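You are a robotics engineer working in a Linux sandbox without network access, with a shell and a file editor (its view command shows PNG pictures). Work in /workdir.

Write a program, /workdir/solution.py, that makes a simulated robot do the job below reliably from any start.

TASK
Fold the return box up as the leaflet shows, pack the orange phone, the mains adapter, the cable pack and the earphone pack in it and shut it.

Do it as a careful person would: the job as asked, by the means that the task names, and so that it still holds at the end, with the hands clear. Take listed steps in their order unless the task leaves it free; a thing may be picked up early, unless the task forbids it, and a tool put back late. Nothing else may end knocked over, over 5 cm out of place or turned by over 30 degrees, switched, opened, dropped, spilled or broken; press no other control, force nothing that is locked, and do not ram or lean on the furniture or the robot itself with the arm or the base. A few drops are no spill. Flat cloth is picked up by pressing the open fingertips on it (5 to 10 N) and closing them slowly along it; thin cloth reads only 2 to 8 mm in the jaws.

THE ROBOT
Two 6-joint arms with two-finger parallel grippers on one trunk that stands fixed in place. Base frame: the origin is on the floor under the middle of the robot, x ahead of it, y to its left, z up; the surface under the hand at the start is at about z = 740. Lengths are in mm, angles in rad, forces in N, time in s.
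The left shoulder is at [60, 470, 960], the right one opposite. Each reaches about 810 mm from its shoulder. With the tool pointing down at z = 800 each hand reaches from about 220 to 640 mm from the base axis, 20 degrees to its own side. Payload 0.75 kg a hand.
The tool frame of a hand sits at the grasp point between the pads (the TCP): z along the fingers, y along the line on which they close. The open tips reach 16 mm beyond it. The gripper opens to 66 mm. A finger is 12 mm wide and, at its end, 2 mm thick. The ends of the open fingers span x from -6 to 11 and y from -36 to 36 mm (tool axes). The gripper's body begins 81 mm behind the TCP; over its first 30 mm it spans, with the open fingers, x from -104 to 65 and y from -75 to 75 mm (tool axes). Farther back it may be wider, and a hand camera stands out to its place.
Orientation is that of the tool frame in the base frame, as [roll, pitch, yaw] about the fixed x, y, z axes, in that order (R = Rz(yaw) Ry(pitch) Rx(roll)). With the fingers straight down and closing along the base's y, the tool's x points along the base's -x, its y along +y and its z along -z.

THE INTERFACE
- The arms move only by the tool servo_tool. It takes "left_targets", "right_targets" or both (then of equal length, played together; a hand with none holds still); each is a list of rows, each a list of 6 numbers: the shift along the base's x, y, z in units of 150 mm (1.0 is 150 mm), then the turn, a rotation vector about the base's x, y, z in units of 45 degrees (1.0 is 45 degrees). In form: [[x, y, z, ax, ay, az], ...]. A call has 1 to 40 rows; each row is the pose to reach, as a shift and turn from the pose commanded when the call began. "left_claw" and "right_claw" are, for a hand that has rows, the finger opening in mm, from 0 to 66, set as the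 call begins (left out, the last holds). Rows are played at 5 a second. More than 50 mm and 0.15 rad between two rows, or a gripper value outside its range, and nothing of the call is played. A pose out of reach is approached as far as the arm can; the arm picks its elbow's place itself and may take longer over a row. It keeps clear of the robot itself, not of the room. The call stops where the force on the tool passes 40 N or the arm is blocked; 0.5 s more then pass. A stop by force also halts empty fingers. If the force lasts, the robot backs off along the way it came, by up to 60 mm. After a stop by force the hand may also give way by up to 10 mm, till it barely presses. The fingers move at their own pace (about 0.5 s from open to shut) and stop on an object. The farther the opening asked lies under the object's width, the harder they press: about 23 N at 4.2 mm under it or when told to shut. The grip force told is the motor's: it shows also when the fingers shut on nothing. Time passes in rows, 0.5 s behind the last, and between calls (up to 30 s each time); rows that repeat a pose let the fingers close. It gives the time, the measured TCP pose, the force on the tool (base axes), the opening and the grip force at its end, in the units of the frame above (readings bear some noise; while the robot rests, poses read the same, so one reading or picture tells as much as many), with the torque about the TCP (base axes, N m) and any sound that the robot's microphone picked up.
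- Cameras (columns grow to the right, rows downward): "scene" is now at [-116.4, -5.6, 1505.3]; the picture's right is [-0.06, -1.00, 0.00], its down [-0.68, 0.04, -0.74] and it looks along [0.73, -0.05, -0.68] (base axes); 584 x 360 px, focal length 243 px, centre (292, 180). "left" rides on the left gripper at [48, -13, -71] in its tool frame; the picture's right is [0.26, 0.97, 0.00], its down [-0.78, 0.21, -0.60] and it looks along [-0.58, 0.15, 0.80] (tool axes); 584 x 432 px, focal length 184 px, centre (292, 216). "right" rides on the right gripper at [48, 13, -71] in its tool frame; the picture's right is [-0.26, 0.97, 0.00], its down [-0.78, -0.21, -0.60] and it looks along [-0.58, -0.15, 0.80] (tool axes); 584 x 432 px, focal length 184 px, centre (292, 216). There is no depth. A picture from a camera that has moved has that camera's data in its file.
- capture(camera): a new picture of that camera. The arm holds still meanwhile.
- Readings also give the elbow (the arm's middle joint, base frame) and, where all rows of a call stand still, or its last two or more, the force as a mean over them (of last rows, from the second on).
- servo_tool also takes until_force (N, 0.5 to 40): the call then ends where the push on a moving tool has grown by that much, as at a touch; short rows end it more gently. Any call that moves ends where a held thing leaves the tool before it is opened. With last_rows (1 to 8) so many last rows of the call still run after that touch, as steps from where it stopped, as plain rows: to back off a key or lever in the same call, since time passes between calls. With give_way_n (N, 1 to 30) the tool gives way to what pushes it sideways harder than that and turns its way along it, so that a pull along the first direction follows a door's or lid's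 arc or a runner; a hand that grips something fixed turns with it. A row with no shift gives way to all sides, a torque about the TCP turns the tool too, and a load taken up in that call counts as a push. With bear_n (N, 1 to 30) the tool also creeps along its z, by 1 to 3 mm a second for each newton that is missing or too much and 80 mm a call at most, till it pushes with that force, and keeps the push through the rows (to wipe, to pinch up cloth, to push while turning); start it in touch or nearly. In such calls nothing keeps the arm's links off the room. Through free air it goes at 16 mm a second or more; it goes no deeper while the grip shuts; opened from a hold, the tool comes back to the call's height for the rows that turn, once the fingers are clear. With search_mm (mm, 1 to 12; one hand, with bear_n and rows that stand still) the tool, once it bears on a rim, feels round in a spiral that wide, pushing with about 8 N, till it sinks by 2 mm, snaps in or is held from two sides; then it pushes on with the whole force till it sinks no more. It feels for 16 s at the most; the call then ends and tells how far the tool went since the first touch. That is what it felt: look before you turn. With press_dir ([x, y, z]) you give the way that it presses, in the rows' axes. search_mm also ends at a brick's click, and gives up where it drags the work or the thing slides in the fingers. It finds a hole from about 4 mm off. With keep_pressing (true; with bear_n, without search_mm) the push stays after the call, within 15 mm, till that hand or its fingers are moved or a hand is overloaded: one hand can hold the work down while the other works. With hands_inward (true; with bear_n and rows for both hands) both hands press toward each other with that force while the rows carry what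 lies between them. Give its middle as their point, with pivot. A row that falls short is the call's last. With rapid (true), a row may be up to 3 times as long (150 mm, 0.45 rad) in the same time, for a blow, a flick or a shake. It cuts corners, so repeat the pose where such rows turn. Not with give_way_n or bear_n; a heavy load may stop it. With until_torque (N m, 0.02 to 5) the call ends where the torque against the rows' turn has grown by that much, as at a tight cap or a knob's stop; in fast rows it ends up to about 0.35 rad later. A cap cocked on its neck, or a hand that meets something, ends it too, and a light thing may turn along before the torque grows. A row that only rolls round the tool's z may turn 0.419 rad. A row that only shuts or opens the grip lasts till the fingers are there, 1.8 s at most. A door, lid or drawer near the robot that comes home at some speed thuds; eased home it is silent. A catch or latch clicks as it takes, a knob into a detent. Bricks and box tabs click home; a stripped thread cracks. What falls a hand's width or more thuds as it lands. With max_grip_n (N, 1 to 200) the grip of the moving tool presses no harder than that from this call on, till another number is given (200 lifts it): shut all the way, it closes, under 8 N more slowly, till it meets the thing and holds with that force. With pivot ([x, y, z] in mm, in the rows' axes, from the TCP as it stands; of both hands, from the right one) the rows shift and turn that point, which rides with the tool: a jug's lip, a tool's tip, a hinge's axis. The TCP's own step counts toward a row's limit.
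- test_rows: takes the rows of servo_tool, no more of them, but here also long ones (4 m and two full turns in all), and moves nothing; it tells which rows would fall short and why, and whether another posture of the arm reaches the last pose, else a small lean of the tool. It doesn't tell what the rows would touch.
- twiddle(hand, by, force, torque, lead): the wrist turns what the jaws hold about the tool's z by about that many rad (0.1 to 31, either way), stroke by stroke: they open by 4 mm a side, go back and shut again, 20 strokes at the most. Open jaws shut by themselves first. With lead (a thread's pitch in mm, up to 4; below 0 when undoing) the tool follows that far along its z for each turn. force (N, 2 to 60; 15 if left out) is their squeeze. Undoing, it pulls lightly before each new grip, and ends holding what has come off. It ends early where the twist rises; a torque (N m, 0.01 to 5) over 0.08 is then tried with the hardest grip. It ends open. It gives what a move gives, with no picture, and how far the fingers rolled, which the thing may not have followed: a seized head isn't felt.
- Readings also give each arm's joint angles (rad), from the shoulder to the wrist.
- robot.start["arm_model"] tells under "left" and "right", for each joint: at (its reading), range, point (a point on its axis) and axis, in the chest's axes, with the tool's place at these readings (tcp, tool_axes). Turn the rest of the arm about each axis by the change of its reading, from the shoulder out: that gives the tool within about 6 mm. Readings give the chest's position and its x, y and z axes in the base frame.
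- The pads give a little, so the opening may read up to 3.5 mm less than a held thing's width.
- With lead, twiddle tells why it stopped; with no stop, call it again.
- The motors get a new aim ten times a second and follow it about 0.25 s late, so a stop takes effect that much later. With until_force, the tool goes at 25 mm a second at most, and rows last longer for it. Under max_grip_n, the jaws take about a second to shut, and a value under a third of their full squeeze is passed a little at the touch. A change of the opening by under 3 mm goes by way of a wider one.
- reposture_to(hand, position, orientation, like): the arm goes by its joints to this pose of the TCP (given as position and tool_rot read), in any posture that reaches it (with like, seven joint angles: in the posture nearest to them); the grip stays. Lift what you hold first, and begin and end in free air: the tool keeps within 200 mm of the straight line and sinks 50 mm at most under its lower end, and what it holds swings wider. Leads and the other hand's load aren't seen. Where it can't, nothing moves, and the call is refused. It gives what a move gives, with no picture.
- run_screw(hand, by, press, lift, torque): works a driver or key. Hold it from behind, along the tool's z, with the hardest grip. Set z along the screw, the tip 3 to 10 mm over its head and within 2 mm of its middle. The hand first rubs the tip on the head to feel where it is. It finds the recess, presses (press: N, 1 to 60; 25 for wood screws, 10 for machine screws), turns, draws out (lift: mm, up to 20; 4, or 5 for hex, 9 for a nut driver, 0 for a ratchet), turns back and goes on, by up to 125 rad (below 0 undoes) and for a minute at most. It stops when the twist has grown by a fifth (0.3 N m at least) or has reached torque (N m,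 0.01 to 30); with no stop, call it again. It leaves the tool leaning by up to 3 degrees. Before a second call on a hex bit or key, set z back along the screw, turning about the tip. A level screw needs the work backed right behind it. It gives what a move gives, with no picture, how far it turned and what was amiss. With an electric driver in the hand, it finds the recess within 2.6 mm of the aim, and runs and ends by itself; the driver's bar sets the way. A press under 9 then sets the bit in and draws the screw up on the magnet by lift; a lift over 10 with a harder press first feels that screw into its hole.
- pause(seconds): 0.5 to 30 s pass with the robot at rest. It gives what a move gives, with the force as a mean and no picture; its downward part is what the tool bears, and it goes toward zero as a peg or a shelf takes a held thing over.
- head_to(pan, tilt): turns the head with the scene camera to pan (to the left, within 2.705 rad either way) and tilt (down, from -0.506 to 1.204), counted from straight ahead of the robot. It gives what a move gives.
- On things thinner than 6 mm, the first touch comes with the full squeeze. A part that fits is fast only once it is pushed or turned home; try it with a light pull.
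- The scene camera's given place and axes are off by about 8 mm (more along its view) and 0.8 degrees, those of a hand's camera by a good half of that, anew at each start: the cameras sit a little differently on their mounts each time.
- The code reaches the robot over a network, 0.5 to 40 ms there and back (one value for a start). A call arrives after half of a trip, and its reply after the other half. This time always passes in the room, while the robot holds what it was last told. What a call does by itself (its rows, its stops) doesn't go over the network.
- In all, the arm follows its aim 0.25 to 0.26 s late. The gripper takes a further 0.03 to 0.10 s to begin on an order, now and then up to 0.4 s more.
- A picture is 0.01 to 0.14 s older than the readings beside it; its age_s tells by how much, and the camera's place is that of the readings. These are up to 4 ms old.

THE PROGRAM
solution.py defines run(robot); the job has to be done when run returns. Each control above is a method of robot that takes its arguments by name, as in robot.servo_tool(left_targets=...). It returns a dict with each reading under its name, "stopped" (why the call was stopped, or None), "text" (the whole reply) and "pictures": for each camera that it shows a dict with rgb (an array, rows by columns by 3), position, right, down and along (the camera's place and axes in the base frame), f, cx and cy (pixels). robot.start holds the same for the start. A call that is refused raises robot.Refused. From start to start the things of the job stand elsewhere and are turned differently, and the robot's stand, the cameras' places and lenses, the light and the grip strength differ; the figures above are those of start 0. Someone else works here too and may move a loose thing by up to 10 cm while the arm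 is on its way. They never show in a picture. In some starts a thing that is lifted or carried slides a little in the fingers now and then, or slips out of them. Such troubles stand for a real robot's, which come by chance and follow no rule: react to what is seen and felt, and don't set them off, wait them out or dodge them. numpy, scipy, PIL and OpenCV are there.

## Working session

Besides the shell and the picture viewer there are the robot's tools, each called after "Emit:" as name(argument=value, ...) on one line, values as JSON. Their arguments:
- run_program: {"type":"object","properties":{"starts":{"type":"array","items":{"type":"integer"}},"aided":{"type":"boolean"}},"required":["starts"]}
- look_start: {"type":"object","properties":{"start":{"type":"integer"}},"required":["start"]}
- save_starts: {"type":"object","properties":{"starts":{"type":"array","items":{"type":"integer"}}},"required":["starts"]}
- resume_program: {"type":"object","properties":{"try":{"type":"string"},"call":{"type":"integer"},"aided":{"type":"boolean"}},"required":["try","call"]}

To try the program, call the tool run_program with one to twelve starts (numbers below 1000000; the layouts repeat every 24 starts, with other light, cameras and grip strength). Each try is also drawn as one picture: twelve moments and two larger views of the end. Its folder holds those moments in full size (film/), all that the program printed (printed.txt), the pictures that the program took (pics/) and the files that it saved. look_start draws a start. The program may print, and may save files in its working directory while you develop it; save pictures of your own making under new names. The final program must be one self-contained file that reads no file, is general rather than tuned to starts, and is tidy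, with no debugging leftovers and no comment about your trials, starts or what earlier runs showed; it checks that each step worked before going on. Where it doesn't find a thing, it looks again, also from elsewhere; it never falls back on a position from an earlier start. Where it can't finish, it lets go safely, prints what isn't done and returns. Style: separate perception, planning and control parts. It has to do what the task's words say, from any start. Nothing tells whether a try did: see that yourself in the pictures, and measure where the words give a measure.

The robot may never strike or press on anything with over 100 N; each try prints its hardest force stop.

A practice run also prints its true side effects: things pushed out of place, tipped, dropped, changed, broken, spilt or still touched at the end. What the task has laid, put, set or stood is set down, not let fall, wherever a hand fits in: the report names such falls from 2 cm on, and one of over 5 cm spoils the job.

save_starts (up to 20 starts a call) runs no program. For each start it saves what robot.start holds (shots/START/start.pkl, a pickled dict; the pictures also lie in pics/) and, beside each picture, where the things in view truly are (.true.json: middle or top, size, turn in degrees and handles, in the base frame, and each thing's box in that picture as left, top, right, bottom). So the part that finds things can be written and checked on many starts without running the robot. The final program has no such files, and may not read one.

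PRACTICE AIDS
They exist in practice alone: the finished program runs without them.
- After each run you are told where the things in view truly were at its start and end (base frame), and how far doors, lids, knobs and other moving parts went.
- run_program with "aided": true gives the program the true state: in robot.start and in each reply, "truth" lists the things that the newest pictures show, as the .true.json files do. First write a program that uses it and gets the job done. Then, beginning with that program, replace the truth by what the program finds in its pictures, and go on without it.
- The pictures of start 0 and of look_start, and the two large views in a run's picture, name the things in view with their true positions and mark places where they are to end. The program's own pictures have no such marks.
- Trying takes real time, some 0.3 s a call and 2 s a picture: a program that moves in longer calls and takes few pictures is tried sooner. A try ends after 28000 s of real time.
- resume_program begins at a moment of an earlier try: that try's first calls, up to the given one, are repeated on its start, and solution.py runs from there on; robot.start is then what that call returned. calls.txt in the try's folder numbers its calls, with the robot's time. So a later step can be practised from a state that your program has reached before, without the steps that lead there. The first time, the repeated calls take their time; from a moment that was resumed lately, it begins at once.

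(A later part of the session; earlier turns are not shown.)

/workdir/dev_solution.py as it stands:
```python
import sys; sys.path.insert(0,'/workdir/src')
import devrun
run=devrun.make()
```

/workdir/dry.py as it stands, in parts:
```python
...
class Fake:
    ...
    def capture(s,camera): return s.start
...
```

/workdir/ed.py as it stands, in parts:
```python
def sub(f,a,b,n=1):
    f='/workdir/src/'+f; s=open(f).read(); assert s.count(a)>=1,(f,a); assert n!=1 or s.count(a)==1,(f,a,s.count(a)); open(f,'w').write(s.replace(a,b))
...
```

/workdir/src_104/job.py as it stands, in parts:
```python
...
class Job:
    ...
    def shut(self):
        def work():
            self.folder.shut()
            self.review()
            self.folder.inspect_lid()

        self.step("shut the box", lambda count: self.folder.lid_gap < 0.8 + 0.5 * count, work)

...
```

```bash
cd /workdir && cp -r src src_104 && cp final.py fallback_104.py && cat src/blank.py | head -120 && grep -n "SLOTS\b *=" -B3 -A8 src/layout.py && grep -n "def lower_lid" -B16 -A22 src/plan.py
```

```text
from kin import *

TABLE_Z = 740.0
HALF_CARD = 1.5
CREASE_RATE = 1.85      # N mm for each rad and each mm of crease
CREASE_KEEPS = 0.62     # the part of a held fold that stays
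CREASE_PLAY = 15.0      # degrees that a crease bends without taking a set
EX, EY = np.eye(3)[:2]
SIDES = {"near": 1, "far": -1}
ITEMS = {"orange phone": (108.0, 46.0, 16.0), "mains adapter": (50.0, 38.0, 22.0),
         "cable pack": (70.0, 46.0, 20.0), "earphone pack": (62.0, 44.0, 19.0)}


class Panel:
    """One panel of the blank, in the flat blank's frame: x to the near side, y to the lid."""

    def __init__(self, parent, hinge, outward, outline):
        self.parent = parent
        self.hinge = np.array([*hinge, 0.0])
        self.outward = np.array([*outward, 0.0])
        self.axis = np.cross(self.outward, UP)
        self.outline = np.array(outline, float)
        corners = np.c_[self.outline, np.zeros(len(outline))] - self.hinge
        self.length = float((corners @ self.outward).max())
        self.width = float(np.ptp(corners @ self.axis))


def both_halves(half):
    return half + [(-x, y) for x, y in reversed(half)]


def cut_blank():
    panels = {
        "base": Panel(None, (0, 0), (0, 1), both_halves([(99, -74), (99, 74)])),
        "front wall": Panel("base", (0, -74), (0, -1), both_halves([(100.5, -123), (100.5, -74)])),
        "wall top": Panel("front wall", (0, -123), (0, -1), both_halves([(96.5, -130), (96.5, -123)])),
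        "inner wall": Panel("wall top", (0, -130), (0, -1), both_halves([(94, -176.3), (96.5, -130)])),
        "back wall": Panel("base", (0, 74), (0, 1), both_halves([(99, 74), (99, 123)])),
        "lid": Panel("back wall", (0, 123), (0, 1), both_halves([(94.5, 123), (94.5, 261)])),
        "flap": Panel("lid", (0, 261), (0, 1), both_halves([(89.5, 261), (78.5, 301)])),
    }
    parts = {
        "side": ("base", (99, 0), (1, 0), [(99, -70.75), (148.6, -70.75), (148.6, 70.75), (99, 70.75)]),
        "front ear": ("side", (124, -70.75), (0, -1),
                      [(102.3, -129.7), (136.5, -129.7), (147, -109), (147, -70.75), (102.3, -70.75)]),
        "back ear": ("side", (124, 70.75), (0, 1),
                     [(102.3, 70.75), (147, 70.75), (147, 107.5), (136.5, 126.7), (102.3, 126.7)]),
        "wing": ("lid", (94.5, 192), (1, 0), [(94.5, 129.5), (103, 132), (111, 137.5), (118, 145), (124, 153.5),
                                              (136, 174), (136, 238.5), (94.5, 254)]),
    }
    for side, sign in SIDES.items():
        for name, (parent, hinge, outward, outline) in parts.items():
            flip = np.array([sign, 1])
            parent = f"{side} side" if parent == "side" else parent
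            panels[f"{side} {name}"] = Panel(parent, flip * hinge, flip * outward, (flip * np.array(outline))[::sign])
    return panels


PANELS = cut_blank()
FRONT = ["front wall", "wall top", "inner wall"]
CREASES = [name for name, panel in PANELS.items() if panel.parent]
LOCKED = {"front wall": 90.0, "wall top": 84.0, "inner wall": 96.0, "near side": 89.0, "far side": 89.0,
          "near front ear": 90.0, "far front ear": 90.0}
TABS = (36.0, 73.0)     # the span in x of the inner wall's tabs


def carried_by(name):
    """The panel and all that hang on it."""
    return [name] + [n for child, panel in PANELS.items() if panel.parent == name for n in carried_by(child)]


def folded(angles):
    """For each panel, the frame that takes its flat points to where the angles (degrees) put them."""
    frames = {"base": np.eye(4)}
    for name, panel in PANELS.items():
        if panel.parent:
            turn = panel.axis * np.radians(angles.get(name, 0.0))
            frames[name] = frames[panel.parent] @ turn_about(panel.hinge, turn)
    return frames


def box_corners(place, angles, name):
    outline = PANELS[name].outline
    return apply(place @ folded(angles)[name], np.c_[outline, np.zeros(len(outline))])


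def item_corners(name, pose, margin=0.0):
    """An item's frame lies under its middle, with x along its length."""
    length, width, height = np.add(ITEMS[name], [2 * margin, 2 * margin, 0])
    return apply(pose, block((-length / 2, length / 2), (-width / 2, width / 2), (0, height)))


def rest_after(angle):
    """Where a crease comes to rest after it was held at this angle."""
    return CREASE_KEEPS * max(angle - CREASE_PLAY + 4, 0.0)


def crease_torque(name, angle, rest):
    """N mm that it takes to bring a crease to this angle."""
    bend = np.clip(angle - rest, 0, CREASE_PLAY)
    return CREASE_RATE * PANELS[name].width * np.radians(bend)
10-FOLDED = {**{name: 90.0 for name in CREASES}, "back wall": 0.0, "lid": 0.0, "flap": 0.0}
11-
12-# For each item: its middle in the box (x toward the hand that packs it) and the grip's place along it.
13:SLOTS = {"earphone pack": ((-41.0, 32.0), 19.0), "cable pack": ((37.0, 32.0), -22.0),
14-         "orange phone": ((-26.0, -23.0), 12.0), "mains adapter": ((57.0, -23.0), -4.0)}
15-
16-
17-def survey_poses(hand, centre):
18-    """Poses from which a hand's camera sees the flat blank from many sides."""
19-    side = frame(np.diag([-1.0, 1 if hand == "left" else -1, 1]),
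20-                 [np.clip(centre[0], 370, 420), np.clip(centre[1], -40, 40), TABLE_Z])
21-    views = (((0, 120, 110), (0, 10), EY), ((110, 60, 90), (7, 25), EY), ((-100, 70, 100), (-7, 36), EY),
225-    return Stance((0, end * 81, 28), (0, end * 38), EY, opening=WIDE)
226-
227-
228-def spanning(inner, outer, push=0.0):
229-    """The fingertips at two points of the box's middle plane, the outer one toward the front."""
230-    span = inner - outer
231-    lean = -np.degrees(np.arctan2(span[2], span[1]))
232-    return Stance(outer, (0, lean), EX, -EY, np.linalg.norm(span), (0, push, -push))
233-
234-
235-def astride_corner(lid, flap, gap=0.0, push=0.0):
236-    """One fingertip lies on the lid and one on the flap, on either side of their crease."""
237-    flap_place = folded({"back wall": 89, "lid": lid, "flap": flap})["flap"]
238-    return spanning(lid_point(89, lid, 0, 114, -HALF_CARD - gap), apply(flap_place, [0, 284, -HALF_CARD - gap]), push)
239-
240-
241:def lower_lid():
242-    """The inner fingertip keeps the lid down and lowers it, while the outer one leaves the flap over the front wall."""
243-    keys = ((80, -31, -17), (80, -39, -11), (81, -48, -4), (82, -57, 0), (85, -57, 0), (88, -57, 0), (91, -57, 0))
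244-    tips = [(lid_point(89, lid, 0, 112), (0, y, z)) for lid, y, z in keys]
245-    return [spanning(inner, inner + span).but(push=-2 * UP) for inner, span in tips]
```

```bash
cd /workdir && cat > solution.py <<'EOF'
import numpy as np
def run(robot):
    r = robot.capture(camera="scene")
    for t in r["truth"]:
        print(t)
EOF
echo ok
```

```text
ok
```

Emit:
resume_program(try="104_start352", call=734, aided=true)

```text
start 352: the program ran to its end; ended at 1117 s after 1 calls; force stops 0; side effects: none; picture: runs/105_start352/film.png
truly, at the start (base frame, mm): return box middle [431.0, -62.0, 741.0], turned -168.0 degrees; orange phone middle [480.0, 218.0, 748.0], turned 98.0 degrees; return box inside top [431.0, -64.0, 743.0], turned -168.0 degrees; mains adapter middle [717.0, 221.0, 751.0], turned 128.0 degrees; cable pack middle [409.0, -435.0, 750.0], turned -44.0 degrees; earphone pack middle [313.0, -386.0, 749.0], turned 146.0 degrees; return box inner wall middle [398.0, 89.0, 741.0], turned to -0.0 degrees (shut 90.0, open 0.0); return box wall top middle [404.0, 62.0, 741.0], turned to -0.0 degrees (shut 90.0, open 0.0); return box front wall middle [410.0, 35.0, 741.0], turned to -0.0 degrees (shut 90.0, open 0.0); return box right front ear middle [289.0, 9.0, 741.0], turned to -0.0 degrees (shut 90.0, open 0.0); return box lid flap middle [491.0, -337.0, 741.0], turned to 0.0 degrees (shut 90.0, open 0.0); return box lid middle [472.0, -250.0, 741.0], turned to 0.0 degrees (shut 90.0, open 0.0); return box right lid wing middle [362.0, -277.0, 741.0], turned to 0.0 degrees (shut 90.0, open 0.0); return box left front ear middle [530.0, 62.0, 741.0], turned to -0.0 degrees (shut 90.0, open 0.0); return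 box right side middle [310.0, -88.0, 741.0], turned to 0.0 degrees (shut 90.0, open 0.0); return box left lid wing middle [583.0, -229.0, 741.0], turned to 0.0 degrees (shut 90.0, open 0.0)
truly, at the end (base frame, mm): return box middle [379.0, -4.0, 741.0], turned 180.0 degrees; orange phone middle [352.0, 15.0, 751.0], turned -91.0 degrees; return box inside top [379.0, -5.0, 743.0], turned 180.0 degrees; mains adapter middle [437.0, 17.0, 754.0], turned -92.0 degrees; cable pack middle [339.0, -45.0, 753.0], turned -8.0 degrees; earphone pack middle [419.0, -42.0, 752.0], turned 178.0 degrees; white plug middle [310.0, 413.0, 744.0], turned 0.0 degrees; blue plug middle [400.0, 428.0, 744.0], turned 0.0 degrees; return box lid flap middle [378.0, -205.0, 890.0], turned to 65.4 degrees (shut 90.0, open 0.0); black plug middle [355.0, 625.0, 745.0], turned 0.0 degrees; return box lid middle [378.0, -164.0, 822.0], turned to 5.8 degrees (shut 90.0, open 0.0); return box right lid wing middle [287.0, -152.0, 837.0], turned to 100.7 degrees (shut 90.0, open 0.0); return box left lid wing middle [470.0, -153.0, 837.0], turned to 99.9 degrees (shut 90.0, open 0.0); return box wall top middle [380.0, 68.0, 791.0], turned to 84.3 degrees (shut 90.0, open 0.0); return box back wall middle [379.0, -97.0, 757.0], turned to 39.8 degrees (shut 90.0, open 0.0); return box front wall middle [380.0, 71.0, 766.0], turned to 89.4 degrees (shut 90.0, open 0.0)
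truly, parts that move: return box inner wall turns from 90 (shut) to 0 (open) degrees: -0 at the start, -0 to 109.5 on the way, 94.8 at the end; return box wall top turns from 90 (shut) to 0 (open) degrees: -0 at the start, -0 to 97.1 on the way, 84.3 at the end; return box front wall turns from 90 (shut) to 0 (open) degrees: -0 at the start, -0.1 to 91.1 on the way, 89.4 at the end; return box right front ear turns from 90 (shut) to 0 (open) degrees: -0 at the start, -29 to 146.9 on the way, 89.6 at the end; return box lid flap turns from 90 (shut) to 0 (open) degrees: 0 at the start, 0 to 120.3 on the way, 65.4 at the end; return box lid turns from 90 (shut) to 0 (open) degrees: 0 at the start, -0.7 to 19.3 on the way, 5.8 at the end; return box right lid wing turns from 90 (shut) to 0 (open) degrees: 0 at the start, 0 to 172 on the way, 100.7 at the end; return box left front ear turns from 90 (shut) to 0 (open) degrees: -0 at the start, -24.6 to 151.9 on the way, 89.6 at the end
ilt': 0, 'foot_top_z': [740.0, 743.0]}
{'name': 'orange phone', 'centre': [352.0, 15.0, 751.0], 'size': [46.0, 108.0, 16.0], 'yaw': -91.0, 'tilt': 0, 'foot_top_z': [743.0, 759.0]}
{'name': 'return box inside', 'top': [379.0, -5.0, 743.0], 'size': [171.0, 111.0], 'yaw': 180.0}
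{'name': 'mains adapter', 'centre': [437.0, 17.0, 754.0], 'size': [38.0, 50.0, 22.0], 'yaw': -92.0, 'tilt': 0, 'foot_top_z': [743.0, 765.0]}
{'name': 'cable pack', 'centre': [339.0, -45.0, 753.0], 'size': [70.0, 46.0, 20.0], 'yaw': -8.0, 'tilt': 0, 'foot_top_z': [743.0, 763.0]}
{'name': 'earphone pack', 'centre': [419.0, -42.0, 752.0], 'size': [62.0, 44.0, 19.0], 'yaw': 178.0, 'tilt': 0, 'foot_top_z': [743.0, 762.0]}
{'name': 'white plug', 'centre': [310.0, 413.0, 744.0], 'size': [16.0, 9.0, 35.0], 'yaw': 0.0, 'tilt': 90, 'foot_top_z': [740.0, 749.0]}
{'name': 'blue plug', 'centre': [400.0, 428.0, 744.0], 'size': [16.0, 9.0, 35.0], 'yaw': 0.0, 'tilt': 90, 'foot_top_z': [740.0, 749.0]}
{'name': 'return box lid flap', 'centre': [378.0, -205.0, 890.0], 'handles': [[378.0, -200.0, 902.0]], 'moves': 'turns', 'axis': [-1.0, 0.01, 0.0], 'pivot': [378.0, -212.0, 871.0], 'now': 65.4, 'shut_open': [90.0, 0.0]}
{'name': 'black plug', 'centre': [355.0, 625.0, 745.0], 'size': [12.0, 10.0, 42.0], 'yaw': 0.0, 'tilt': 90, 'foot_top_z': [740.0, 750.0]}
{'name': 'return box lid', 'centre': [378.0, -164.0, 822.0], 'moves': 'turns', 'axis': [-1.0, 0.01, 0.0], 'pivot': [379.0, -115.0, 773.0], 'now': 5.8, 'shut_open': [90.0, 0.0]}
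{'name': 'return box right lid wing', 'centre': [287.0, -152.0, 837.0], 'handles': [[290.0, -150.0, 855.0]], 'moves': 'turns', 'axis': [0.0, 0.7, -0.71], 'pivot': [284.0, -163.0, 822.0], 'now': 100.7, 'shut_open': [90.0, 0.0]}
{'name': 'return box left lid wing', 'centre': [470.0, -153.0, 837.0], 'handles': [[467.0, -151.0, 855.0]], 'moves': 'turns', 'axis': [0.0, -0.7, 0.71], 'pivot': [473.0, -164.0, 822.0], 'now': 99.9, 'shut_open': [90.0, 0.0]}
{'name': 'return box wall top', 'centre': [380.0, 68.0, 791.0], 'moves': 'turns', 'axis': [1.0, -0.01, 0.0], 'pivot': [380.0, 71.0, 790.0], 'now': 84.3, 'shut_open': [90.0, 0.0]}
{'name': 'return box back wall', 'centre': [379.0, -97.0, 757.0], 'moves': 'turns', 'axis': [-1.0, 0.01, 0.0], 'pivot': [379.0, -78.0, 741.0], 'now': 39.8, 'shut_open': [90.0, 0.0]}
{'name': 'return box front wall', 'centre': [380.0, 71.0, 766.0], 'moves': 'turns', 'axis': [1.0, -0.01, 0.0], 'pivot': [380.0, 71.0, 741.0], 'now': 89.4, 'shut_open': [90.0, 0.0]}
```

```bash
cd /workdir && cp final.py solution.py
```

```text
(no output)
```

```bash
cd /workdir && cmp final.py solution.py && grep -h "lid gap" runs/103_*/out.txt runs/102_*/out.txt runs/101_*/out.txt 2>/dev/null; grep -n "lid gap" -B4 -A3 src/devjob.py
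```

```text
    lid gap 0.0 true -0.3 True
    lid gap -0.0 true -1.0 True
    lid gap 0.2 true -0.5 True
    lid gap 0.5 true 0.3 True
    lid gap -0.2 true -0.3 True
    lid gap 0.5 true -0.8 True
    lid gap -0.1 true -0.4 True
    lid gap 0.0 true -0.2 True
    lid gap 0.8 true 1.3 True
    lid gap 0.1 true -1.3 True
    lid gap -0.5 true -1.4 True
```

```bash
cd /workdir && python - <<'EOF'
from ed import *
sub('job.py','self.folder.lid_gap < 0.8 + 0.5 * count','self.folder.lid_gap < 0.7 * count - 0.1')
EOF
cp dev_solution.py solution.py; ls from.txt 2>/dev/null
```

```text
(no output)
```

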